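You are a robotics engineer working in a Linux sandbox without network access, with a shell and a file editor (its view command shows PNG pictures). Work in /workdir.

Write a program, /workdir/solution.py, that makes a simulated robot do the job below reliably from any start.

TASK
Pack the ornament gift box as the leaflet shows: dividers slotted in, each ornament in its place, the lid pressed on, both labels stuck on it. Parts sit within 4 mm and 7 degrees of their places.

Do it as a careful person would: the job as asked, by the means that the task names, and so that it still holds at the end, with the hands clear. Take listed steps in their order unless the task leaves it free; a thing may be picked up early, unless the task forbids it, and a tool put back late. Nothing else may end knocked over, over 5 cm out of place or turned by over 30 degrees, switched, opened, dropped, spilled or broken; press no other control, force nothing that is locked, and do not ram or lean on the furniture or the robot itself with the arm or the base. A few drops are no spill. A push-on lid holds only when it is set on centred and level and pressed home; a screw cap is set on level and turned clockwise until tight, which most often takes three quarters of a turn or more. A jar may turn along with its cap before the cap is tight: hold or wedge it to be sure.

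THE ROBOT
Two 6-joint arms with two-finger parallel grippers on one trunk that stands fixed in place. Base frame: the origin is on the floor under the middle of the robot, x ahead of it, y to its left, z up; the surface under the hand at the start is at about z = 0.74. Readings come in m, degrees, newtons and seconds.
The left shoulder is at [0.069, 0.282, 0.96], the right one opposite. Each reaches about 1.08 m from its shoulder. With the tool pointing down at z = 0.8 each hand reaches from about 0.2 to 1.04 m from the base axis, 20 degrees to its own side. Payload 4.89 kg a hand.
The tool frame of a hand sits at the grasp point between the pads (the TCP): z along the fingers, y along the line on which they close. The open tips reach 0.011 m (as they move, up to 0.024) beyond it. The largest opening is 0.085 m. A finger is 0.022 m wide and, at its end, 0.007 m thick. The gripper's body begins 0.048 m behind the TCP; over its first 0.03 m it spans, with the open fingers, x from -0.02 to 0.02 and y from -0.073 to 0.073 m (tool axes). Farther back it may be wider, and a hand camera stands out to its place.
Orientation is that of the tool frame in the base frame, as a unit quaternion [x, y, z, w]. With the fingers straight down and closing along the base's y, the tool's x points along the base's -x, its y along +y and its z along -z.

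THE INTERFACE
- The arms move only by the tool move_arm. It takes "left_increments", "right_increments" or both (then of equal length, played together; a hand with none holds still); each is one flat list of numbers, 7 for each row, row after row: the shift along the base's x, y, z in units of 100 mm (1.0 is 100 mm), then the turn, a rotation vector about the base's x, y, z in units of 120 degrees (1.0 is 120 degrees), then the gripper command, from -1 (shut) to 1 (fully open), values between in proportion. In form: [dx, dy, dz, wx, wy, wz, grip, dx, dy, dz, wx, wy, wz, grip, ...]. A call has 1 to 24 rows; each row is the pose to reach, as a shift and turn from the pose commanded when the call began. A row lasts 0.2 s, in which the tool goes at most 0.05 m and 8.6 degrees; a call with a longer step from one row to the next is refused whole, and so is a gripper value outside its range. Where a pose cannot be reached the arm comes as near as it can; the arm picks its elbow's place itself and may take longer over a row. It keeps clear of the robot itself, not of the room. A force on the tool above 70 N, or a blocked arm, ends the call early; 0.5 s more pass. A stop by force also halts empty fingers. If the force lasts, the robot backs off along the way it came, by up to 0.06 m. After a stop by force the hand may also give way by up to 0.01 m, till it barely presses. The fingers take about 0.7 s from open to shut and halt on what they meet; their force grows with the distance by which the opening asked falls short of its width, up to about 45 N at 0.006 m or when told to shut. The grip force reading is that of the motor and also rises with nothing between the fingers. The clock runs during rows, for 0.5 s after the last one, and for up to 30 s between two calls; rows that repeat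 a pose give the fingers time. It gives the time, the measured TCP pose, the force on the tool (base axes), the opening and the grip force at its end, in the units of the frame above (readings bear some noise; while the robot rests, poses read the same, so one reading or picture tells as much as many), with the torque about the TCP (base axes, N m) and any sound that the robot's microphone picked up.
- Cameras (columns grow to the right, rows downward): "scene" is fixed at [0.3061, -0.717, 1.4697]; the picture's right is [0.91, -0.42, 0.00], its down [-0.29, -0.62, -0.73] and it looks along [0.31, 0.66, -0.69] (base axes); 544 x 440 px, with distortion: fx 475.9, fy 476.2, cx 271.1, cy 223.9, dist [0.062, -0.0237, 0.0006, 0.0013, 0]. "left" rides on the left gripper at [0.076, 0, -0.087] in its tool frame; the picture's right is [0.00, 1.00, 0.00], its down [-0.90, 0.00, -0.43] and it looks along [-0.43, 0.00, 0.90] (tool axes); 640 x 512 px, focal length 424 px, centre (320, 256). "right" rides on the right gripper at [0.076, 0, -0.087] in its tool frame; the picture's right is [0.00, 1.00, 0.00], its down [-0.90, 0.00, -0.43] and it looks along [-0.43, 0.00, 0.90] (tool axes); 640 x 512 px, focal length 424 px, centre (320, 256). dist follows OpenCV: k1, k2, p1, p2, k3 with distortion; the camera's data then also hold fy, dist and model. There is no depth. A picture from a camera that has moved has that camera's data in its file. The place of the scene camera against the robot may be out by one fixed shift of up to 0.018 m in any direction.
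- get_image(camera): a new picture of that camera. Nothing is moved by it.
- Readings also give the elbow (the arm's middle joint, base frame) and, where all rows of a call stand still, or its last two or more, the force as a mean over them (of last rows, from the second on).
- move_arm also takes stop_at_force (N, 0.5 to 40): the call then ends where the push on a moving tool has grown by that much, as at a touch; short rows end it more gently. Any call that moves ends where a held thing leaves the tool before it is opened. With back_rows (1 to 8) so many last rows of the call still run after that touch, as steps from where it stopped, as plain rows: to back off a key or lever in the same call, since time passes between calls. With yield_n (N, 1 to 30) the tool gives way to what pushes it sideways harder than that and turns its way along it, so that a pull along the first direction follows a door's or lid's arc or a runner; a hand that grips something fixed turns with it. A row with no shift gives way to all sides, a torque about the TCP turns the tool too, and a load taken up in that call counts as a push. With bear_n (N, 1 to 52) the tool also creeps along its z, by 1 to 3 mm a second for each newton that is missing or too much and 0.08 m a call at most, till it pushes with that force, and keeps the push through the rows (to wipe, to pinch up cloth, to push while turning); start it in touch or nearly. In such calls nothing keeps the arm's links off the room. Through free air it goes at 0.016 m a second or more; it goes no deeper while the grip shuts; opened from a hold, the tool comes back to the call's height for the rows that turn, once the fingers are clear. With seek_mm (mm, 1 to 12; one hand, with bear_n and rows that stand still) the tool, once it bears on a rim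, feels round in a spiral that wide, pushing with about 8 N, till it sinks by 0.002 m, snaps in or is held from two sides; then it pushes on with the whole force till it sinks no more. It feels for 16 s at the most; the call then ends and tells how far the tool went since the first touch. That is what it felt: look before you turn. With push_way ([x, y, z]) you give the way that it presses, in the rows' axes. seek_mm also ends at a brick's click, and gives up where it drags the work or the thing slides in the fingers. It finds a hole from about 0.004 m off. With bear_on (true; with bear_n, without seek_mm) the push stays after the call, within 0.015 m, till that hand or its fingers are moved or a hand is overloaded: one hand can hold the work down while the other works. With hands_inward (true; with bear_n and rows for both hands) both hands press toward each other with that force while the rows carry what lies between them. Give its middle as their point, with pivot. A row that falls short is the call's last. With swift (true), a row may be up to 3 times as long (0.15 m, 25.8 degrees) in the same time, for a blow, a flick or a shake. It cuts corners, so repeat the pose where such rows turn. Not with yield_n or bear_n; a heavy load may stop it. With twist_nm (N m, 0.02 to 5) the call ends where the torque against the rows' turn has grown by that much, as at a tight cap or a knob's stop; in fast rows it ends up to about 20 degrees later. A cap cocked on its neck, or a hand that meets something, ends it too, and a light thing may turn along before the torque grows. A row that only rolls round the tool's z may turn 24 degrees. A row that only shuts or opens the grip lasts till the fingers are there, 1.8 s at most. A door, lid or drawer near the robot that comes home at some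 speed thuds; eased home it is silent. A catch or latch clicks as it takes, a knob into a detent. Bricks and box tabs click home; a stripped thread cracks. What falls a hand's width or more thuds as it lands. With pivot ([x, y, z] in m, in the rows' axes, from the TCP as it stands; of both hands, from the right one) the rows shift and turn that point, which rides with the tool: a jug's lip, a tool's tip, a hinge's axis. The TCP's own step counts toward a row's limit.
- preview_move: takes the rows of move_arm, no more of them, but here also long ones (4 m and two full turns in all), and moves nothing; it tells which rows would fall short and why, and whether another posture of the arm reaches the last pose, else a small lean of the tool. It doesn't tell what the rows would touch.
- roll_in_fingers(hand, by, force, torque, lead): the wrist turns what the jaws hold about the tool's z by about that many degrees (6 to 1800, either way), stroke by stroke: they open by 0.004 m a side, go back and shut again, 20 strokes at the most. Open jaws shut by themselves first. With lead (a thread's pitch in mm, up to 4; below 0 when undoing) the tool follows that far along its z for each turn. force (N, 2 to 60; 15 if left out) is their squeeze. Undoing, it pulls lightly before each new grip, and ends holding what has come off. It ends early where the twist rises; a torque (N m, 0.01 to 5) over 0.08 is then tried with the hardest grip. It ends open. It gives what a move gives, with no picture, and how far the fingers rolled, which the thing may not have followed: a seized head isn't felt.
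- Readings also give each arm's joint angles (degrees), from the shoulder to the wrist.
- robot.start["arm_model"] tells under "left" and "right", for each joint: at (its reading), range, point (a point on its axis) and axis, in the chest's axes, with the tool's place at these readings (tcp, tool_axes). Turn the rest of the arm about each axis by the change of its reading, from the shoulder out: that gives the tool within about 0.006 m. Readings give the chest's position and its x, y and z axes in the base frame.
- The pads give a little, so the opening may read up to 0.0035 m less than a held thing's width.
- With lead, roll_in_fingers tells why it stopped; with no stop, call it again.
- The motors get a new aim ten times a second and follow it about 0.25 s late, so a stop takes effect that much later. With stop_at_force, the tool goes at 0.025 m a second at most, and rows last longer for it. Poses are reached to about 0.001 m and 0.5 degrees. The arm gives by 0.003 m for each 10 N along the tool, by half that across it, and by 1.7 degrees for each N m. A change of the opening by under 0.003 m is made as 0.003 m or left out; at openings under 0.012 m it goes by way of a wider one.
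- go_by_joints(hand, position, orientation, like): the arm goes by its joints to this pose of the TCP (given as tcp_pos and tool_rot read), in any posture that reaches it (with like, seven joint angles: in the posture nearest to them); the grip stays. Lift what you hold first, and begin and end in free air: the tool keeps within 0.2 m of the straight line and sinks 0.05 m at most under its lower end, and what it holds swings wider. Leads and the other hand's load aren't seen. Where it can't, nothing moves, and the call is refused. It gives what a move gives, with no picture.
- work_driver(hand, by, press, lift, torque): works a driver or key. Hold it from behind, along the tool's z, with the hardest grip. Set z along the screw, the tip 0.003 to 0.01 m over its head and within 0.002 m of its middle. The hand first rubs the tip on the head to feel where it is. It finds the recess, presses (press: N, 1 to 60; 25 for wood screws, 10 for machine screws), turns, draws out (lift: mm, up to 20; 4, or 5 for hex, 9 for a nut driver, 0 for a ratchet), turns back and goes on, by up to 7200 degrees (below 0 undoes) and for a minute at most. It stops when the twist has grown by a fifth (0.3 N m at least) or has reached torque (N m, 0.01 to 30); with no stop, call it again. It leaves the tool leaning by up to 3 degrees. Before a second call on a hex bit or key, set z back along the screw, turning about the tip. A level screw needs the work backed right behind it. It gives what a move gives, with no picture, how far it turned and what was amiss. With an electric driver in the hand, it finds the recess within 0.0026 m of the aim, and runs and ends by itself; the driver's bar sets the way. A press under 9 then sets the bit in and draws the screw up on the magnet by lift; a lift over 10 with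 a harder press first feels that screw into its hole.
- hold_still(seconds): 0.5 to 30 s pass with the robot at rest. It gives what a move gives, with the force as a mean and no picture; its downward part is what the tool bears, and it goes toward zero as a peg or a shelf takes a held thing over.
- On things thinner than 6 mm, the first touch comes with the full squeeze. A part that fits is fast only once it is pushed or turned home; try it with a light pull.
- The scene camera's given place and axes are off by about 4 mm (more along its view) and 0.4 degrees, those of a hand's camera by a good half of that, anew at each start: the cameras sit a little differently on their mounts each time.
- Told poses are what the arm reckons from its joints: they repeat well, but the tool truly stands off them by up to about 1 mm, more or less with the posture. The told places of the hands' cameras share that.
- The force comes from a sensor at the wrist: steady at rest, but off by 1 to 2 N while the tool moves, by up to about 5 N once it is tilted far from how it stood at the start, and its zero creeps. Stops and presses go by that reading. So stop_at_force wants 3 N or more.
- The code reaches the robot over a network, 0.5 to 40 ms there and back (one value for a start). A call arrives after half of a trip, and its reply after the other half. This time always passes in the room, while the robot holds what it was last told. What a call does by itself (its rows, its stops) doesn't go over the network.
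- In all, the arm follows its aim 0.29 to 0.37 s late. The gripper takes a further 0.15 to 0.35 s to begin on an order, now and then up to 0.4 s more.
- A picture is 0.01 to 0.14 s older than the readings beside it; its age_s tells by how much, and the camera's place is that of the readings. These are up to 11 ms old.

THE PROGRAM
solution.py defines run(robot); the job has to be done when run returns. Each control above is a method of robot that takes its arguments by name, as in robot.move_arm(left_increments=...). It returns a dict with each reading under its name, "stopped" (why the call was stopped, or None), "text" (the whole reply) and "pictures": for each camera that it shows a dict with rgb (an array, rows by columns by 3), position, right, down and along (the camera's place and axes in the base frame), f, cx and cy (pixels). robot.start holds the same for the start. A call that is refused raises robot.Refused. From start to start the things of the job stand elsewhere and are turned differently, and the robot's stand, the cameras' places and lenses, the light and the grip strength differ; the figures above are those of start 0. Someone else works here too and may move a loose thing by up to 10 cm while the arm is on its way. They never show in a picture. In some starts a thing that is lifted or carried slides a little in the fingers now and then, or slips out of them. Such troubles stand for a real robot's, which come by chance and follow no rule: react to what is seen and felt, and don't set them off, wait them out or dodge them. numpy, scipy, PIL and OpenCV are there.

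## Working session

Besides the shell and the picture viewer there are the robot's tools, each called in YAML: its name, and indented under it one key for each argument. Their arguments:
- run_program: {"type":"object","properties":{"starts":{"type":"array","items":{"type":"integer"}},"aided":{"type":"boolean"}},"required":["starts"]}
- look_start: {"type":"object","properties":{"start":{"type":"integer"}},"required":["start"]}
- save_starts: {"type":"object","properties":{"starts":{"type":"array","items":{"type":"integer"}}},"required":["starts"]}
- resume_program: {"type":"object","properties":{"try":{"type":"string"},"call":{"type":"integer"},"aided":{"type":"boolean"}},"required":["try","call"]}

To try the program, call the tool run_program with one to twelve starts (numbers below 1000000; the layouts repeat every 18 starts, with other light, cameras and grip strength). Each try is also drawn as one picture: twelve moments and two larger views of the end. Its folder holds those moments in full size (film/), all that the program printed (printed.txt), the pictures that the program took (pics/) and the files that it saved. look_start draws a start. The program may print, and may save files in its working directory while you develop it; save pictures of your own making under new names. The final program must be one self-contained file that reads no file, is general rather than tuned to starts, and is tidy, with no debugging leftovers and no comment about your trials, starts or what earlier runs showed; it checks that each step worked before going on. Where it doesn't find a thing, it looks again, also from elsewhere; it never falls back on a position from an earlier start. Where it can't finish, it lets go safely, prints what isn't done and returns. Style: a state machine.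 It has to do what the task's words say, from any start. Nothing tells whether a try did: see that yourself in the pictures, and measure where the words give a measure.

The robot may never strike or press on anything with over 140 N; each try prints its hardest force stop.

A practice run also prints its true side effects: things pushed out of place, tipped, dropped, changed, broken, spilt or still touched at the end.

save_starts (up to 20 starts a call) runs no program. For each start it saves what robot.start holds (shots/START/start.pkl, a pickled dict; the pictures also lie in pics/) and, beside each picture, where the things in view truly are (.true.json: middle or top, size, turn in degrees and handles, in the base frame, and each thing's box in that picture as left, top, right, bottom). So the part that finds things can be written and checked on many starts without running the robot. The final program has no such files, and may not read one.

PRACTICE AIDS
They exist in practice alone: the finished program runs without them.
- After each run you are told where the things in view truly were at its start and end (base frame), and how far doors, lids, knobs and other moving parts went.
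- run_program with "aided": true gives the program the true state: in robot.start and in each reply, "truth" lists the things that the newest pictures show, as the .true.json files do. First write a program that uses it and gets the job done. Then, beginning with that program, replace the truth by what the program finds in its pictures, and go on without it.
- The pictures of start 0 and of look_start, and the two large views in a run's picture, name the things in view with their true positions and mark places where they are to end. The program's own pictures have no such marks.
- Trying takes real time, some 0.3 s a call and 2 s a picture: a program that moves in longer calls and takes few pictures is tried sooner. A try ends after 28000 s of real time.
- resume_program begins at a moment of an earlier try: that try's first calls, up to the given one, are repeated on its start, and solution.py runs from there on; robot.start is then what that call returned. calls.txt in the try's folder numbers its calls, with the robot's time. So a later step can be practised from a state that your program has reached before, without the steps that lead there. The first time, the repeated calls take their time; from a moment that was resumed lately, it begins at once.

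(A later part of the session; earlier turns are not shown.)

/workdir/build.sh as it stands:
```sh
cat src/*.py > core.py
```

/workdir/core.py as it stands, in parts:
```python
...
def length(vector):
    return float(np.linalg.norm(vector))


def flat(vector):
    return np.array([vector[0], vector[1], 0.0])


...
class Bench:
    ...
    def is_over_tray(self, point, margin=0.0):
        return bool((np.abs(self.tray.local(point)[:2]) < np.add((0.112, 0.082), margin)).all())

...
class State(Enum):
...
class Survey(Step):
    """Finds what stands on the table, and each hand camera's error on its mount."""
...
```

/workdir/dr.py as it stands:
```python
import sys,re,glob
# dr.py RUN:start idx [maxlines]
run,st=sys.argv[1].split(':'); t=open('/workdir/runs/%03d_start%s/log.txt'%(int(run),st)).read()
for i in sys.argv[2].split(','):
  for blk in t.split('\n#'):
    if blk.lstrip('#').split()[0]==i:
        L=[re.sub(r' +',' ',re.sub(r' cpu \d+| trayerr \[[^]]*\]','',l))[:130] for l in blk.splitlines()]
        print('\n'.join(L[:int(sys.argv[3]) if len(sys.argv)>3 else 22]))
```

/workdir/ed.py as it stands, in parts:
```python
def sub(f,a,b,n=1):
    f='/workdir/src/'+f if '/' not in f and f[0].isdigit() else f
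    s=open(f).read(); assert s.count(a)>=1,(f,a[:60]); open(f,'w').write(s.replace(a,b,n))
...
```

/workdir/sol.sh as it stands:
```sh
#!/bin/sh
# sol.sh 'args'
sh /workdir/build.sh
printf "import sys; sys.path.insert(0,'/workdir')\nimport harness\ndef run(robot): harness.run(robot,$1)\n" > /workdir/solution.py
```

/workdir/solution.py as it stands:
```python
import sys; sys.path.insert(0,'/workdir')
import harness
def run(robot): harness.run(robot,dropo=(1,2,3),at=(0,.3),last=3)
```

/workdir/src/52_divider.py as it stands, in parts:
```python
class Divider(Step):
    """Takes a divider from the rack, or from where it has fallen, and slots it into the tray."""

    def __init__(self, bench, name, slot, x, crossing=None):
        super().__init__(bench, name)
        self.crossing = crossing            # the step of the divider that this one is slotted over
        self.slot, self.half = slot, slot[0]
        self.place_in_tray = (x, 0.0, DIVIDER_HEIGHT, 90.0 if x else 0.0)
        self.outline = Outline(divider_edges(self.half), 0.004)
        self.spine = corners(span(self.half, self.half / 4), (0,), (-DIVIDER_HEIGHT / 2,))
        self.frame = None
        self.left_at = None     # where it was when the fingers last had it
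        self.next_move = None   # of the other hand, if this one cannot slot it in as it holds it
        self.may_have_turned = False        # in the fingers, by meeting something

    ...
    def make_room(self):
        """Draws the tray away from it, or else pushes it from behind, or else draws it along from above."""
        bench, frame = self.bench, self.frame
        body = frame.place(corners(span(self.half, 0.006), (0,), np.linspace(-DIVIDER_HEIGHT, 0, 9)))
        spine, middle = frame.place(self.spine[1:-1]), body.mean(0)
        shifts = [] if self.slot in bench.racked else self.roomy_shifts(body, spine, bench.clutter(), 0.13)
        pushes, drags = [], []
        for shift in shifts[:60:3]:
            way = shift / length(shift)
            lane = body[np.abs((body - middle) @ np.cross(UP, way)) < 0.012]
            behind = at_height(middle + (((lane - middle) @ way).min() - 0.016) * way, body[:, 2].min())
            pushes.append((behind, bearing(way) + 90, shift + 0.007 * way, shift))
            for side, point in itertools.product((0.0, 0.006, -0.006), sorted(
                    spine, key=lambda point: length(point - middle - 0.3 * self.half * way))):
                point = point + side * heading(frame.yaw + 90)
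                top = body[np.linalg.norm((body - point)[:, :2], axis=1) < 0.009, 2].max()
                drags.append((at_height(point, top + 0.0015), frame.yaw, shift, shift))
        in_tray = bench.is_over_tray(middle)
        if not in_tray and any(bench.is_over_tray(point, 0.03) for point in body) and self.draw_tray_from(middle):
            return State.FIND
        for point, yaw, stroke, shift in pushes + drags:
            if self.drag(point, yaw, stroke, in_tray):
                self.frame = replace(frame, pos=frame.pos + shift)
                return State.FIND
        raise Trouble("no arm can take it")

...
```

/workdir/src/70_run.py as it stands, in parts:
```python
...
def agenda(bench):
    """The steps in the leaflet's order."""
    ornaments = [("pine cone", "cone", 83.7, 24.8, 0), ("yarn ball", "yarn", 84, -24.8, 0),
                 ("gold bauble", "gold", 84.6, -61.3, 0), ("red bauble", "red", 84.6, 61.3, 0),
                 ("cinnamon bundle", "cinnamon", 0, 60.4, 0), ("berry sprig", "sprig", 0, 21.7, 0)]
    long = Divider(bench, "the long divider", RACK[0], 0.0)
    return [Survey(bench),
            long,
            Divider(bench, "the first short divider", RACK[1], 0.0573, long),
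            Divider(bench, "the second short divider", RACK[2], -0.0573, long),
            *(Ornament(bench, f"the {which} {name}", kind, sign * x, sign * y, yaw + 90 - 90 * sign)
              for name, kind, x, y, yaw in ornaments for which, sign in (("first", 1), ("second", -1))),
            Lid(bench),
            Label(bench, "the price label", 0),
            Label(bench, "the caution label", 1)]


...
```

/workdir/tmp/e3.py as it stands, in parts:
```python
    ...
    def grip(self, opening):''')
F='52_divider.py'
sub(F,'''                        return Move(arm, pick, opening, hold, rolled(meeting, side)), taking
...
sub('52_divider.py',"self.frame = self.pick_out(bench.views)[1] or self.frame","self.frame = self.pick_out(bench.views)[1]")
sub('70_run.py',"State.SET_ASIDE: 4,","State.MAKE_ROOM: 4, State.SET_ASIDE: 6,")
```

View /workdir/tmp/a.png

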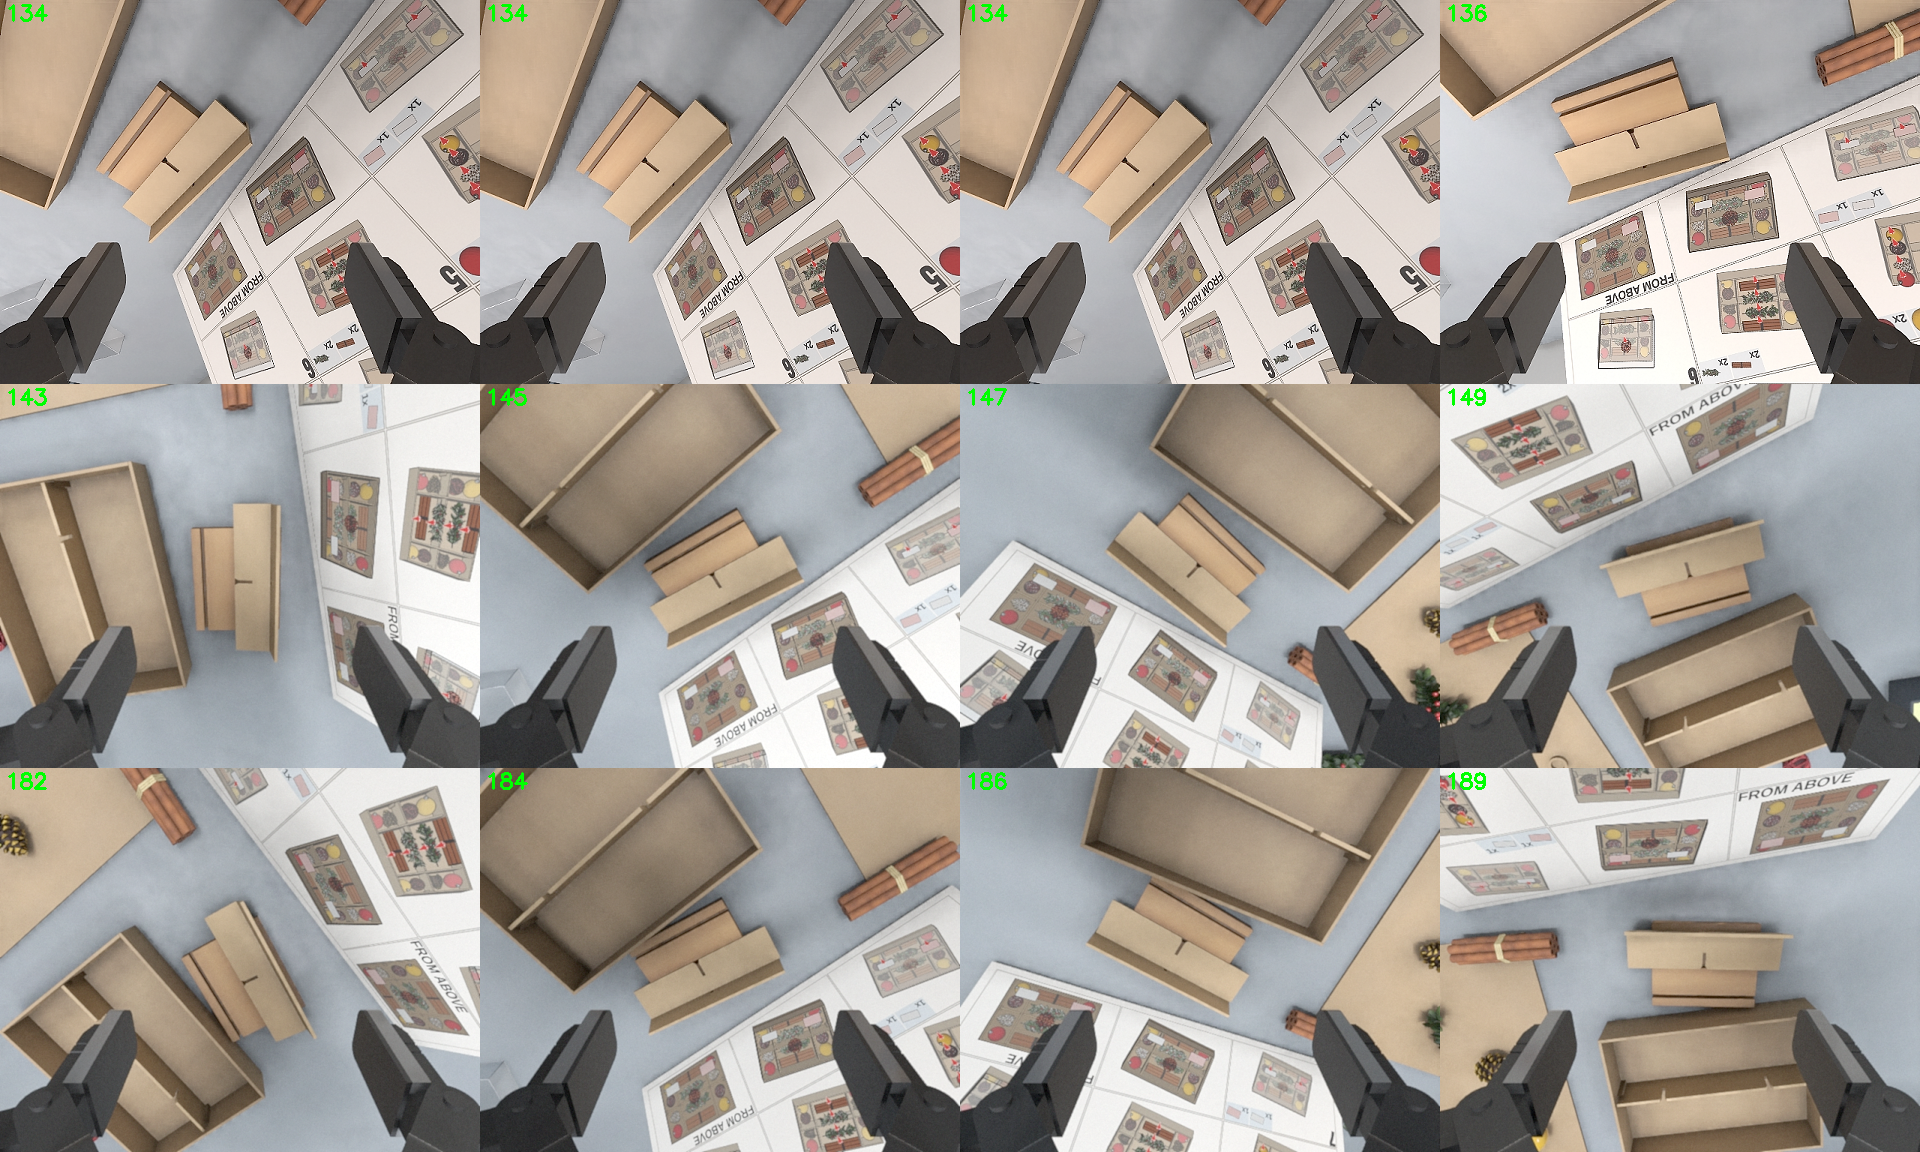

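```bash
cd /workdir && cat > tmp/e1.py <<'EOF'
from ed import *
sub('52_divider.py','''    def __init__(self, bench, name, slot, x, crossing=None):
        super().__init__(bench, name)
        self.crossing = crossing            # the step of the divider that this one is slotted over
''','''    def __init__(self, bench, name, slot, x, crossing=None, twin=None):
        super().__init__(bench, name)
        self.crossing = crossing            # the step of the divider that this one is slotted over
        self.twin = twin                    # a later step with a divider just like this one
''')
sub('52_divider.py','''        """Draws the tray away from it, or else pushes it from behind, or else draws it along from above."""
        bench, frame = self.bench, self.frame
''','''        """Takes its twin first if that stands in the way. Else it draws the tray away from it, or pushes it from
        behind, or draws it along from above."""
        bench, frame, twin = self.bench, self.frame, self.twin
        if twin and twin.slot in bench.racked and length(flat(frame.pos - bench.rack.pos)) < 0.08 \\
                and not bench.is_over_tray(frame.pos):
            self.slot, twin.slot, twin.frame, twin.left_at = twin.slot, self.slot, frame, self.left_at
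            return State.FIND
''')
sub('70_run.py','''    return [Survey(bench),
            long,
            Divider(bench, "the first short divider", RACK[1], 0.0573, long),
            Divider(bench, "the second short divider", RACK[2], -0.0573, long),
''','''    second = Divider(bench, "the second short divider", RACK[2], -0.0573, long)
    return [Survey(bench),
            long,
            Divider(bench, "the first short divider", RACK[1], 0.0573, long, second),
            second,
''')
EOF
python3 tmp/e1.py && sh sol.sh "dropo=(1,2,3),at=(0.13,.3),last=3" && for s in 46 21 22 23 26 27; do python3 dr.py 088:$s 1,2,3 60 | grep -v "recover>" | cut -c1-90 | tr '\n' '|' | sed 's/ \+/ /g; s/the [a-z]* [a-z]* divider//g'; echo; echo; done
```

```text
1 the long divider @38 t=101| find>pick @40|the long divider: test drop 0.01| find>pick @62 LOOSE p-0 r1 z24 e1.1 t0| pick>place @70 right lean 1 yaw 70 open 18 w 2.8 | place>check @83| check>done @91|2  @91 t=223| find>pick @93|: test drop 0.13| find>pick @115 LOOSE p-0 r1 z23 e1.1 t0| pick>place @123 right lean 1 yaw 70 open 18 w 2.8 | place>check @133| check>done @141|3  @141 t=329| find>pick @143|: test drop 0.13| find>pick @165 LOOSE p-0 r1 z24 e1.1 t0| pick>place @173 right lean 1 yaw 71 open 18 w 2.8 | place>check @183| check>done @191|The box is packed.|calls 192 pics 46 t 437.8|

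1 the long divider @38 t=109| find>pick @40| ! 48 stopped in row 4 (right hand): the held thing left the tool; the commanded pose is n|the long divider: the right arm stopped in row 4 (right hand): the held thing left the too| find>pick @58 LOOSE p0 r-0 z24 e0.9 t0| pick>place @66 right lean 0 yaw 91 open 18 w 2.8 | place>check @79| check>done @87|2  @87 t=220| find>pick @89|: test drop 0.29| find>pick @109 LOOSE p0 r1 z24 e0.6 t0| pick>place @117 right lean 1 yaw 91 open 18 w 2.8 | place>check @127| check>done @135|3  @135 t=323| find>pick @137|: test drop 0.05| find>pick @160 LOOSE p-0 r1 z24 e0.9 t0| pick>place @168 right lean 1 yaw 92 open 18 w 2.8 | place>check @178| check>done @186|The box is packed.|calls 187 pics 44 t 436.6|

1 the long divider @38 t=100| find>pick @40|the long divider: test drop 0.09| find>pick @63 LOOSE p0 r0 z24 e1.4 t0| pick>place @71 right lean 0 yaw 90 open 18 w 2.8 | place>check @84| check>done @92|2  @92 t=223| find>pick @94|: test drop 0.19| find>pick @116 LOOSE p0 r1 z25 e1.3 t0| pick>place @124 right lean 15 yaw 91 open 18 w 2.8 | place>check @134| check>done @142|3  @142 t=337| find>pick @144|: test drop 0.12| find>pick @168 LOOSE p0 r2 z24 e0.3 t0| pick>place @177 right lean 52 yaw -90 open 18 w 2.8 | place>check @187| check>done @195|The box is packed.|calls 196 pics 46 t 466.2|

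1 the long divider @38 t=103| find>pick @40|the long divider: test drop 0.14| find>pick @60 LOOSE p-0 r-0 z24 e1.2 t0| pick>place @68 right lean 15 yaw 93 open 18 w 2.7 | place>check @82| check>done @90|2  @90 t=223| find>pick @92|: test drop 0.29| find>pick @112 LOOSE p-0 r2 z25 e0.8 t0| pick>place @121 left lean 30 yaw -86 open 18 w 2.7 | place>check @131| check>done @139|3  @139 t=337| find>pick @141|: test drop 0.05| find>pick @161 LOOSE p0 r7 z24 e1.0 t7| pick>place @170 left lean 16 yaw -87 open 18 w 2.7 | place>check @180| check>done @188|The box is packed.|calls 189 pics 43 t 443.2|

1 the long divider @38 t=104| find>pick @40|the long divider: test drop 0.23| find>pick @60 LOOSE p-0 r1 z24 e0.5 t0| pick>place @68 right lean 1 yaw 101 open 18 w 2.9 | place>check @81| check>done @89|2  @89 t=220| find>pick @91|: test drop 0.27| find>pick @112 LOOSE p0 r-0 z24 e1.5 t0| pick>place @120 right lean 0 yaw 101 open 18 w 2.9 | place>check @130| check>done @138|3  @138 t=328| find>pick @140|: test drop 0.29| find>pick @160 LOOSE p-0 r-90 z16 e1.4 t90| pick>hand_over @170 right lean 0 yaw 108 open 45 w 36.0 ASIDE| hand_over>place @179| place>check @190| check>done @198|The box is packed.|calls 199 pics 43 t 468.7|

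1 the long divider @38 t=106| find>pick @40|the long divider: test drop 0.13| find>pick @59 LOOSE p-0 r-0 z23 e1.5 t1| pick>place @67 right lean 0 yaw 72 open 18 w 2.9 | place>check @80| check>done @88|2  @88 t=218| find>pick @90|: test drop 0.29| find>pick @110 LOOSE p0 r-0 z23 e1.6 t0| pick>place @118 right lean 0 yaw 72 open 18 w 2.9 | place>check @128| check>done @136|3  @136 t=320| find>pick @138|: test drop 0.06| find>pick @159 LOOSE p-0 r-0 z23 e1.2 t0| pick>place @167 right lean 0 yaw 72 open 18 w 2.9 | place>check @177| check>done @185|The box is packed.|calls 186 pics 43 t 427.8|
```

```bash
cd /workdir && sh sol.sh "dropo=(1,2,3),at=(0,.3),last=3"
```

```text
(no output)
```

run_program:
  starts: [19,20]
  aided: true

```text
start 19: the program ran to its end; ended at 422 s after 188 calls; force stops 0; side effects: none; picture: runs/089_start19/film.png
truly, at the start (base frame, m): large kraft tray middle [0.718, -0.04, 0.762], turned -91.0 degrees; long divider middle [0.84, -0.054, 0.764], turned -100.0 degrees; short divider middle [0.874, -0.06, 0.764], turned -100.0 degrees; short divider middle [0.907, -0.066, 0.764], turned -100.0 degrees; red bauble middle [0.585, 0.425, 0.76], turned -40.0 degrees; red bauble middle [0.57, 0.105, 0.76], turned -2.0 degrees; gold bauble middle [0.462, 0.294, 0.76], turned -93.0 degrees; gold bauble middle [0.675, 0.185, 0.764], turned -102.0 degrees; red yarn ball middle [0.593, -0.073, 0.756], turned -86.0 degrees; red yarn ball middle [0.571, 0.207, 0.756], turned 78.0 degrees; gilded pine cone middle [0.773, 0.32, 0.759], turned 180.0 degrees; gilded pine cone middle [0.773, 0.2, 0.759], turned 0.0 degrees; berry sprig middle [0.856, 0.285, 0.758], turned 148.0 degrees; cinnamon bundle middle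 [0.903, 0.152, 0.756], turned -95.0 degrees; berry sprig middle [1.008, 0.29, 0.754], turned 35.0 degrees; cinnamon bundle middle [0.813, 0.462, 0.752], turned 32.0 degrees
truly, at the end (base frame, m): large kraft tray middle [0.715, -0.039, 0.762], turned -92.0 degrees; long divider middle [0.715, -0.038, 0.762], turned -92.0 degrees; short divider middle [0.717, 0.019, 0.762], turned 178.0 degrees; short divider middle [0.713, -0.095, 0.762], turned 179.0 degrees; red bauble middle [0.585, 0.425, 0.76], turned -40.0 degrees; red bauble middle [0.57, 0.105, 0.76], turned -2.0 degrees; gold bauble middle [0.462, 0.294, 0.76], turned -93.0 degrees; gold bauble middle [0.675, 0.185, 0.764], turned -102.0 degrees; red yarn ball middle [0.593, -0.073, 0.756], turned -86.0 degrees; red yarn ball middle [0.571, 0.207, 0.756], turned 78.0 degrees; gilded pine cone middle [0.773, 0.32, 0.759], turned 180.0 degrees; gilded pine cone middle [0.773, 0.2, 0.759], turned 0.0 degrees; berry sprig middle [0.856, 0.285, 0.758], turned 148.0 degrees; cinnamon bundle middle [0.903, 0.152, 0.756], turned -95.0 degrees; berry sprig middle [1.008, 0.29, 0.754], turned 35.0 degrees; cinnamon bundle middle [0.813, 0.462, 0.752], turned 32.0 degrees
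The box is packed.
calls 188 pics 43 t 421.8

start 20: the program ran to its end; ended at 430 s after 187 calls; force stops 0; side effects: none; picture: runs/089_start20/film.png
truly, at the start (base frame, m): large kraft tray middle [0.46, 0.019, 0.762], turned 175.0 degrees; long divider middle [0.673, -0.016, 0.764], turned -73.0 degrees; short divider middle [0.705, -0.006, 0.764], turned -73.0 degrees; short divider middle [0.738, 0.003, 0.764], turned -73.0 degrees; red bauble middle [0.395, 0.298, 0.76], turned -24.0 degrees; red bauble middle [0.645, 0.492, 0.756], turned 125.0 degrees; gold bauble middle [0.338, 0.161, 0.76], turned -31.0 degrees; gold bauble middle [0.508, 0.212, 0.764], turned 23.0 degrees; red yarn ball middle [0.727, 0.388, 0.76], turned 85.0 degrees; red yarn ball middle [0.717, 0.463, 0.756], turned 27.0 degrees; gilded pine cone middle [0.623, 0.37, 0.759], turned 180.0 degrees; gilded pine cone middle [0.623, 0.25, 0.759], turned 0.0 degrees; berry sprig middle [0.812, 0.305, 0.754], turned -7.0 degrees; cinnamon bundle middle [0.437, 0.448, 0.752], turned -158.0 degrees; berry sprig middle [0.678, 0.248, 0.758], turned 0.0 degrees; cinnamon bundle middle [0.741, 0.188, 0.756], turned 81.0 degrees
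truly, at the end (base frame, m): large kraft tray middle [0.461, 0.02, 0.762], turned 175.0 degrees; long divider middle [0.461, 0.02, 0.762], turned 175.0 degrees; short divider middle [0.404, 0.025, 0.762], turned -95.0 degrees; short divider middle [0.518, 0.014, 0.762], turned -95.0 degrees; red bauble middle [0.395, 0.298, 0.76], turned -24.0 degrees; red bauble middle [0.645, 0.492, 0.756], turned 125.0 degrees; gold bauble middle [0.338, 0.161, 0.76], turned -31.0 degrees; gold bauble middle [0.508, 0.212, 0.764], turned 23.0 degrees; red yarn ball middle [0.727, 0.388, 0.76], turned 85.0 degrees; red yarn ball middle [0.717, 0.463, 0.756], turned 27.0 degrees; gilded pine cone middle [0.623, 0.37, 0.759], turned 180.0 degrees; gilded pine cone middle [0.623, 0.25, 0.759], turned 0.0 degrees; berry sprig middle [0.812, 0.305, 0.754], turned -7.0 degrees; cinnamon bundle middle [0.437, 0.448, 0.752], turned -158.0 degrees; berry sprig middle [0.678, 0.248, 0.758], turned 0.0 degrees; cinnamon bundle middle [0.741, 0.188, 0.756], turned 81.0 degrees
The box is packed.
calls 187 pics 43 t 429.8
```

```bash
cd /workdir && grep -c make_room runs/089_start19/log.txt; sh sol.sh "first=2,last=3,restore='/workdir/runs/088_start19/state02.pkl',lost=(0.874,-0.06)"
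```

```text
0
```

resume_program:
  try: "088_start19"
  call: 103
  aided: true

```text
start 19: the program ran to its end; ended at 444 s after 87 calls; force stops 0; side effects: none; picture: runs/090_start19/film.png
truly, at the start (base frame, m): large kraft tray middle [0.718, -0.04, 0.762], turned -91.0 degrees; long divider middle [0.84, -0.054, 0.764], turned -100.0 degrees; short divider middle [0.874, -0.06, 0.764], turned -100.0 degrees; short divider middle [0.907, -0.066, 0.764], turned -100.0 degrees; red bauble middle [0.585, 0.425, 0.76], turned -40.0 degrees; red bauble middle [0.57, 0.105, 0.76], turned -2.0 degrees; gold bauble middle [0.462, 0.294, 0.76], turned -93.0 degrees; gold bauble middle [0.675, 0.185, 0.764], turned -102.0 degrees; red yarn ball middle [0.593, -0.073, 0.756], turned -86.0 degrees; red yarn ball middle [0.571, 0.207, 0.756], turned 78.0 degrees; gilded pine cone middle [0.773, 0.32, 0.759], turned 180.0 degrees; gilded pine cone middle [0.773, 0.2, 0.759], turned 0.0 degrees; berry sprig middle [0.856, 0.285, 0.758], turned 148.0 degrees; cinnamon bundle middle [0.903, 0.152, 0.756], turned -95.0 degrees; berry sprig middle [1.008, 0.29, 0.754], turned 35.0 degrees; cinnamon bundle middle [0.813, 0.462, 0.752], turned 32.0 degrees
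truly, at the end (base frame, m): large kraft tray middle [0.716, -0.038, 0.762], turned -91.0 degrees; long divider middle [0.717, -0.038, 0.762], turned -91.0 degrees; short divider middle [0.716, -0.095, 0.762], turned 179.0 degrees; short divider middle [0.717, 0.019, 0.762], turned 179.0 degrees; red bauble middle [0.585, 0.425, 0.76], turned -40.0 degrees; red bauble middle [0.57, 0.105, 0.76], turned -2.0 degrees; gold bauble middle [0.462, 0.294, 0.76], turned -93.0 degrees; gold bauble middle [0.675, 0.185, 0.764], turned -102.0 degrees; red yarn ball middle [0.593, -0.073, 0.756], turned -86.0 degrees; red yarn ball middle [0.571, 0.207, 0.756], turned 78.0 degrees; gilded pine cone middle [0.773, 0.32, 0.759], turned 180.0 degrees; gilded pine cone middle [0.773, 0.2, 0.759], turned 0.0 degrees; berry sprig middle [0.856, 0.285, 0.758], turned 148.0 degrees; cinnamon bundle middle [0.903, 0.152, 0.756], turned -95.0 degrees; berry sprig middle [1.008, 0.29, 0.754], turned 35.0 degrees; cinnamon bundle middle [0.813, 0.462, 0.752], turned 32.0 degrees
The box is packed.
calls 177 pics 15 t 444.0
```

```bash
cd /workdir && cat runs/090_*/log.txt | cut -c1-120; sh sol.sh "last=1"
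```

```text
#2 the first short divider  @90 t=0
   find>pick @99 cpu 23 LOOSE p0 r81 z18 e1.5 t81
   pick>make_room @99 cpu 1
   make_room>find @99 cpu 0
   find>pick @101 cpu 0
   pick>place @109 cpu 1 right lean 0 yaw 80 open 18 w 2.9 
   place>check @119 cpu 0 trayerr [-0.1  1.2 -0.2]
   check>done @127 cpu 0 trayerr [0.4 0.2 0.2]
#3 the second short divider  @127 t=324
   find>pick @135 cpu 23 LOOSE p-0 r-89 z16 e1.5 t90
   pick>hand_over @146 cpu 1 right lean 1 yaw -100 open 45 w 36.0 ASIDE
   hand_over>place @156 cpu 0
   place>check @168 cpu 0 trayerr [ 0.5 -1.1  0.3]
   check>done @176 cpu 0 trayerr [ 0.3 -0.8  0.2]
The box is packed.
calls 177 pics 15 t 444.0
```

resume_program:
  try: "088_start20"
  call: 49
  aided: true

```text
start 20: the program ran to its end; ended at 276 s after 70 calls; force stops 0; side effects: none; picture: runs/091_start20/film.png
truly, at the start (base frame, m): large kraft tray middle [0.46, 0.019, 0.762], turned 175.0 degrees; long divider middle [0.673, -0.016, 0.764], turned -73.0 degrees; short divider middle [0.705, -0.006, 0.764], turned -73.0 degrees; short divider middle [0.738, 0.003, 0.764], turned -73.0 degrees; red bauble middle [0.395, 0.298, 0.76], turned -24.0 degrees; red bauble middle [0.645, 0.492, 0.756], turned 125.0 degrees; gold bauble middle [0.338, 0.161, 0.76], turned -31.0 degrees; gold bauble middle [0.508, 0.212, 0.764], turned 23.0 degrees; red yarn ball middle [0.727, 0.388, 0.76], turned 85.0 degrees; red yarn ball middle [0.717, 0.463, 0.756], turned 27.0 degrees; gilded pine cone middle [0.623, 0.37, 0.759], turned 180.0 degrees; gilded pine cone middle [0.623, 0.25, 0.759], turned 0.0 degrees; berry sprig middle [0.812, 0.305, 0.754], turned -7.0 degrees; cinnamon bundle middle [0.437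, 0.448, 0.752], turned -158.0 degrees; berry sprig middle [0.678, 0.248, 0.758], turned 0.0 degrees; cinnamon bundle middle [0.741, 0.188, 0.756], turned 81.0 degrees
truly, at the end (base frame, m): large kraft tray middle [0.493, 0.086, 0.762], turned 176.0 degrees; long divider middle [0.492, 0.085, 0.762], turned 176.0 degrees; short divider middle [0.705, -0.007, 0.764], turned -73.0 degrees; short divider middle [0.738, 0.003, 0.764], turned -73.0 degrees; red bauble middle [0.395, 0.298, 0.76], turned -24.0 degrees; red bauble middle [0.645, 0.492, 0.756], turned 125.0 degrees; gold bauble middle [0.338, 0.161, 0.76], turned -31.0 degrees; gold bauble middle [0.508, 0.212, 0.764], turned 23.0 degrees; red yarn ball middle [0.727, 0.388, 0.76], turned 85.0 degrees; red yarn ball middle [0.717, 0.463, 0.756], turned 27.0 degrees; gilded pine cone middle [0.623, 0.37, 0.759], turned 180.0 degrees; gilded pine cone middle [0.623, 0.25, 0.759], turned 0.0 degrees; berry sprig middle [0.812, 0.305, 0.754], turned -7.0 degrees; cinnamon bundle middle [0.437, 0.448, 0.752], turned -158.0 degrees; berry sprig middle [0.678, 0.248, 0.758], turned 0.0 degrees; cinnamon bundle middle [0.741, 0.188, 0.756], turned 81.0 degrees
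The box is packed.
calls 70 pics 20 t 276.4
```

```bash
cd /workdir && cat runs/091_*/log.txt | cut -c1-160
```

```text
#0 looking over the table  @0 t=0
   find>check @17 cpu 28
   check>done @38 cpu 19 [ 2.2 -0.4  7.4 -0.1  0.1  0. ] [-0.2  2.3  0.2 -0.   0.1  0. ] lid Frame(pos=array([ 0.7, -0.3,  0.8]), yaw=np.float64(85.481440197496
#1 the long divider  @38 t=220
   find>pick @40 cpu 1
   pick>place @48 cpu 1 right lean 0 yaw 107 open 18 w 2.6 
   place>check @61 cpu 1 trayerr [ 0.6 -0.2 -0.1]
   check>done @69 cpu 0 trayerr [ 0.9 -0.3 -0.1]
The box is packed.
calls 70 pics 20 t 276.4
```

```bash
cd /workdir && cat > tmp/t3.py <<'EOF'
import glob,re,collections
C=collections.Counter(); N=collections.Counter()
for f in sorted(glob.glob('runs/0[5-9]*/log.txt')):
    L=open(f).read().splitlines(); cur=None; ev=[]
    if any('test drop' in l for l in L) : continue
    for l in L:
        m=re.match(r'#(\d+) ',l)
        if m: cur=int(m[1]); N[cur]+=1
        if re.match(r'the .*(left the too|slipped out)',l): ev.append(cur); C[cur]+=1
    if ev: print(f[5:-8],ev,end='; ')
print(); print([(k,C[k],N[k]) for k in sorted(N)])
EOF
python3 tmp/t3.py; cat src/27_ornaments.py
```

```text
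052_start0 [1]; 052_start4 [1]; 062_start28 [15]; 062_start30 [3]; 067_start29 [16]; 080_start1 [2]; 085_start37 [14]; 085_start51 [3]; 086_start42 [1, 1]; 086_start46 [2]; 
[(0, 0, 86), (1, 4, 48), (2, 2, 46), (3, 2, 43), (4, 0, 35), (5, 0, 35), (6, 0, 35), (7, 0, 35), (8, 0, 35), (9, 0, 35), (10, 0, 35), (11, 0, 37), (12, 0, 35), (13, 0, 36), (14, 1, 35), (15, 1, 36), (16, 1, 75), (17, 0, 77), (18, 0, 79)]


# ------------------------------------------------------------------ seeing ornaments

@dataclass
class Shape:
    """An ornament as a body of revolution about its own x, lying on its side."""
    colour: str
    profile: list          # (place along x, radius) in millimetres
    rest: float            # height of its middle over what it lies on
    rough: bool = None     # tells it from the other round thing of its colour
    gaps: float = 0.0      # size of the gaps between its coloured parts

    @cached_property
    def points(self):
        angles = np.radians(np.arange(0, 360, 10))
        return MM * np.array([(s, r * np.cos(a), r * np.sin(a)) for s, r in self.profile for a in angles])

    @property
    def half(self):
        return self.points.max(0)


def ball(radius):
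    return [(radius * np.cos(a), radius * np.sin(a)) for a in np.radians(np.arange(0, 181, 10))]


SHAPES = {
    "red": Shape("red", ball(17.5), 0.0175, False),
    "gold": Shape("gold", ball(17.5), 0.0175, False),
    "yarn": Shape("red", ball(16.5), 0.016, True),
    "cone": Shape("gold", [(-19.5, 6), (-14.5, 13), (-6.5, 15.5), (1.5, 14), (10.5, 9), (17.5, 2)], 0.0148, True, 0.008),
    "cinnamon": Shape("brown", [(-50, 13), (50, 13)], 0.012, gaps=0.011),
    "sprig": Shape("green", [(-48, 5), (-36, 12), (0, 14), (28, 13), (40, 5)], 0.014, gaps=0.007),
    "bow": Shape("red", ball(22.5), 0.04, True, 0.006),
}
BERRIES = MM * np.array([(-19.3, 3.4, 11), (-1.5, 4.2, 11), (5.1, -7.3, 11), (17.8, 3.2, 11), (24.3, 3.5, 11)])
SPECKS = {"brown": 0.003, "gold": 0.0013}       # size of the stray bits of these colours on the tray
BAUBLES = ("red", "gold")
BALLS = BAUBLES + ("yarn",)


@dataclass(eq=False)
class Thing:
    kind: str
    frame: Frame
    blur: float = 1.0      # the less, the better it was seen

    def extent(self):
        """Points round its outline."""
        half = SHAPES[self.kind].half
        return self.frame.place(corners((-half[0], 0, half[0]), (-half[1], half[1]), (0.0,)))


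def disc(size):
    return cv2.getStructuringElement(cv2.MORPH_ELLIPSE, (int(size) | 1,) * 2)


def solid(view, shape, point):
    """The mask of a shape's colour, with its gaps filled as is right for a thing at that point."""
    mask = view.colours[shape.colour].astype(np.uint8)
    if shape.colour in SPECKS:
        mask = cv2.morphologyEx(mask, cv2.MORPH_OPEN, disc(SPECKS[shape.colour] * view.scale(point)))
    return cv2.morphologyEx(mask, cv2.MORPH_CLOSE, disc(max(shape.gaps, 0.002) * view.scale(point)))


def is_rough(view, point):
    """Whether a round thing shows dark gaps all over."""
    offsets = 0.011 * view.scale(point) * np.dstack(np.meshgrid(*[span(1, 0.05)] * 2))
    patch = cv2.GaussianBlur(np.log(view.sample(view.rgb[..., 0], view.project(point) + offsets) + 10), (0, 0), 1)
    return np.median(cv2.morphologyEx(patch, cv2.MORPH_BLACKHAT, disc(9))) > 0.01


def stencil(shape, yaw, cell):
    """A kernel that gives the share of a shape that is coloured, less half that of its surround."""
    offsets = span(shape.half[0] + 0.012, cell)
    local = np.dstack([*np.meshgrid(offsets, offsets, indexing="ij"), np.zeros((len(offsets),) * 2)]) @ spin(yaw)
    places, radii = MM * np.array(sorted(shape.profile)).T
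    inside = np.abs(local[..., 1]) < np.interp(local[..., 0], places, radii, left=-1, right=-1) - MM
    margin, around = (cv2.dilate(inside.astype(np.uint8), disc(2 * w / cell)) > 0 for w in (0.005, 0.01))
    around &= ~margin
    return (inside / inside.sum() - 0.5 * around / around.sum()).astype(np.float32)


def spot_ornaments(view, level=TABLE + 0.017, cell=0.002):
    """All that looks like an ornament in a picture, the plainest first."""
    rows, columns = view.clear.shape
    covered = view.on_level(corners((0, columns), (0, rows), (0,))[:, :2], level)
    low, high = np.maximum(covered.min(0)[:2], (0.15, -0.75)), np.minimum(covered.max(0)[:2], (1.3, 0.8))
    xs, ys = np.arange(low[0], high[0], cell), np.arange(low[1], high[1], cell)
    grid = np.dstack([*np.meshgrid(xs, ys, indexing="ij"), np.full((len(xs), len(ys)), level)])
    pixels = view.project(grid)
    seen, found = view.lookup(view.clear, pixels), []
    for kind, shape in SHAPES.items():
        mask = solid(view, shape, view.on_level(view.centre, level)).astype(np.float32)
        plan = view.sample(mask, pixels) * seen
        yaws = np.arange(0, 180, 7.5) if shape.half[0] > 0.03 else [0.0]
        scores = np.array([cv2.filter2D(plan, -1, stencil(shape, yaw, cell)) for yaw in yaws])
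        best = scores.max(0)
        for i, j in np.argwhere((best > 0.5) & (best == cv2.dilate(best, disc(0.02 / cell)))):
            if shape.rough is None or shape.rough == is_rough(view, grid[i, j]):
                found.append((best[i, j], Thing(kind, Frame(grid[i, j], float(yaws[scores[:, i, j].argmax()])))))
    things = []
    for score, thing in sorted(found, key=lambda f: -f[0]):
        if all((np.abs(t.frame.local(thing.frame.pos)) > SHAPES[t.kind].half + 0.006).any() for t in things):
            thing.blur = length(view.pos - thing.frame.pos) + (not view.sees(thing.extent()).all())
            things.append(thing)
    return things


def depth_outside(mask):
    """For each pixel, how far it lies outside the mask; negative inside."""
    outside, inside = (cv2.distanceTransform(m, cv2.DIST_L2, cv2.DIST_MASK_PRECISE) for m in (1 - mask, mask))
    return cv2.GaussianBlur(np.where(mask > 0, 0.5 - inside, outside - 0.5), (0, 0), 1)


def silhouette(view, points, count=90):
    """Points at even steps along the outline that a convex body shows."""
    pixels = view.project(points)
    ring = cv2.convexHull(pixels.astype(np.float32), returnPoints=False)[:, 0]
    ring = np.r_[ring, ring[0]]
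    run = np.r_[0, np.cumsum(np.linalg.norm(np.diff(pixels[ring], axis=0), axis=1))]
    steps = np.linspace(0, run[-1], count, endpoint=False)
    return np.column_stack([np.interp(steps, run, values) for values in points[ring].T])


def fit_ornament(views, kind, frame, yaw_play=50.0, z_play=1.0):
    """Fits an ornament's silhouette: the share of it that agrees, and its frame.
    The plays tell by how many degrees and millimetres the given frame may be out."""
    shape, start, change = SHAPES[kind], frame, np.zeros(5)
    maps = [depth_outside(solid(view, shape, frame.pos)) / (MM * view.scale(frame.pos)) for view in views]
    stiffness = np.repeat([0.02, 0.02, 1 / yaw_play, 1 / z_play, 2.0], 8) / 8 ** 0.5
    for loss, scale in (("soft_l1", 2.0), ("soft_l1", 1.0), ("cauchy", 1.0), ("cauchy", 1.0)):
        rims = [silhouette(view, frame.place(shape.points)) for view in views]
        rims = [frame.local(rim[view.sees(rim)]) for view, rim in zip(views, rims)]

        def errors(x):
            parts = [map_coordinates(m, v.project(start.moved(x[:4]).place(rim)).T[::-1], order=1, mode="nearest") - x[4]
                     for v, m, rim in zip(views, maps, rims)]
            return np.concatenate(parts + [stiffness * np.repeat(x, 8)])

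        result = least_squares(errors, change, loss=loss, f_scale=scale, ftol=1e-3)
        change, frame = result.x, start.moved(result.x[:4])
    misses = np.abs(result.fun[:-len(stiffness)])
    core = frame.place(0.6 * shape.points)
    filled = np.mean(np.concatenate([v.lookup(m, v.project(core[v.sees(core)])) < 0 for v, m in zip(views, maps)] + [[0]]))
    return filled * (misses < 1 + shape.gaps / 0.005).sum() / max(len(misses), 30), frame


def match_berries(views, frame):
    """The share of a sprig's berries that show where they should, and the frame in which they do."""
    maps = [cv2.GaussianBlur(v.colours["red"].astype(np.float32), (0, 0), 0.0015 * v.scale(frame.pos)) for v in views]
    best = (0.0, frame)
    for reach, step, yaws in ((0.012, 0.0015, np.r_[span(12, 3), 180 + span(12, 3)]), (0.002, 0.0005, span(3, 0.5))):
        heights = span(reach / 3, step) if len(views) > 1 else (0.0,)
        spots = best[1].pos + corners(span(reach, step), span(reach, step), heights)
        for yaw in best[1].yaw + yaws:
            berries = spots[:, None] + BERRIES @ spin(yaw).T
            score = np.mean([v.sample(m, v.project(berries)).mean(1) for v, m in zip(views, maps)], 0)
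            if score.max() > best[0]:
                best = (float(score.max()), Frame(spots[score.argmax()], float(yaw)))
    return best


def berry_side(view, frame):
    """The level direction in which a sprig's berries point; None if they are on top."""
    if match_berries([view], frame)[0] > 0.65:
        return None
    spots = corners(span(0.03, MM), span(0.018, MM), (0.005,))
    red = view.lookup(view.colours["red"], view.project(frame.place(spots)))
    return heading(frame.yaw + (90 if spots[red, 1].sum() > 0 else -90))


def sphere_points(count=3000):
    heights, angles = np.linspace(-1, 1, count), np.arange(count) * np.pi * (3 - 5 ** 0.5)
    return np.column_stack([np.sqrt(1 - heights ** 2) * wave(angles) for wave in (np.cos, np.sin)] + [heights])


def squareness(view, centre, ways):
    """The cosine between some directions from a point and that to the camera."""
    return ways @ (view.pos - centre) / length(view.pos - centre)


def find_cap(view, kind, centre):
    """The direction from a bauble's middle to its cap; None unless the cap shows in front of the ball."""
    ways = sphere_points()
    ways = ways[squareness(view, centre, ways) > 0.45]
    bare = view.colours["silver"] & ~view.colours[SHAPES[kind].colour]
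    spot = disc(0.0085 * view.scale(centre)).astype(np.float32)
    shares = cv2.filter2D(bare.astype(np.float32), -1, spot / spot.sum())
    score = view.lookup(shares, view.project(centre + 0.019 * ways))
    score *= view.lookup(bare, view.project(centre + 0.0175 * ways))
    if score.max() < 0.55:
        return None
    way = ways[score > score.max() - 0.05].mean(0)
    return way / length(way)


def find_low_cap(views, centre):
    """The score and direction of a cap on the underside, where it stands out light against the ball's shadow."""
    ways = sphere_points()
    ways = ways[(ways[:, 2] > -0.68) & (ways[:, 2] < -0.4)]
    score = -0.1 * (ways[:, 2] + 0.65)
    for view in views:
        sight = (view.pos - centre) / length(view.pos - centre)
        radial = ways - np.outer(ways @ sight, sight)
        radial /= np.linalg.norm(radial, axis=1, keepdims=True)

        def lightness(radius, angles):
            points = [centre + radius * radial @ turn(angle * sight) for angle in angles]
            return np.log(view.sample(view.smooth, view.project(points)).mean(-1) + 10)

        cap = lightness(0.0192, span(8, 4))
        beside = np.minimum(*lightness(0.0192, (-21, 21)))
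        bump = np.minimum(cap - lightness(0.023, span(8, 4)), cap - beside).clip(0, 0.3).mean(0)
        score += (bump - 0.02) * np.interp(np.abs(ways @ sight - 0.1), (0.4, 0.65), (1, 0))
    return score.max(), ways[score.argmax()]
```

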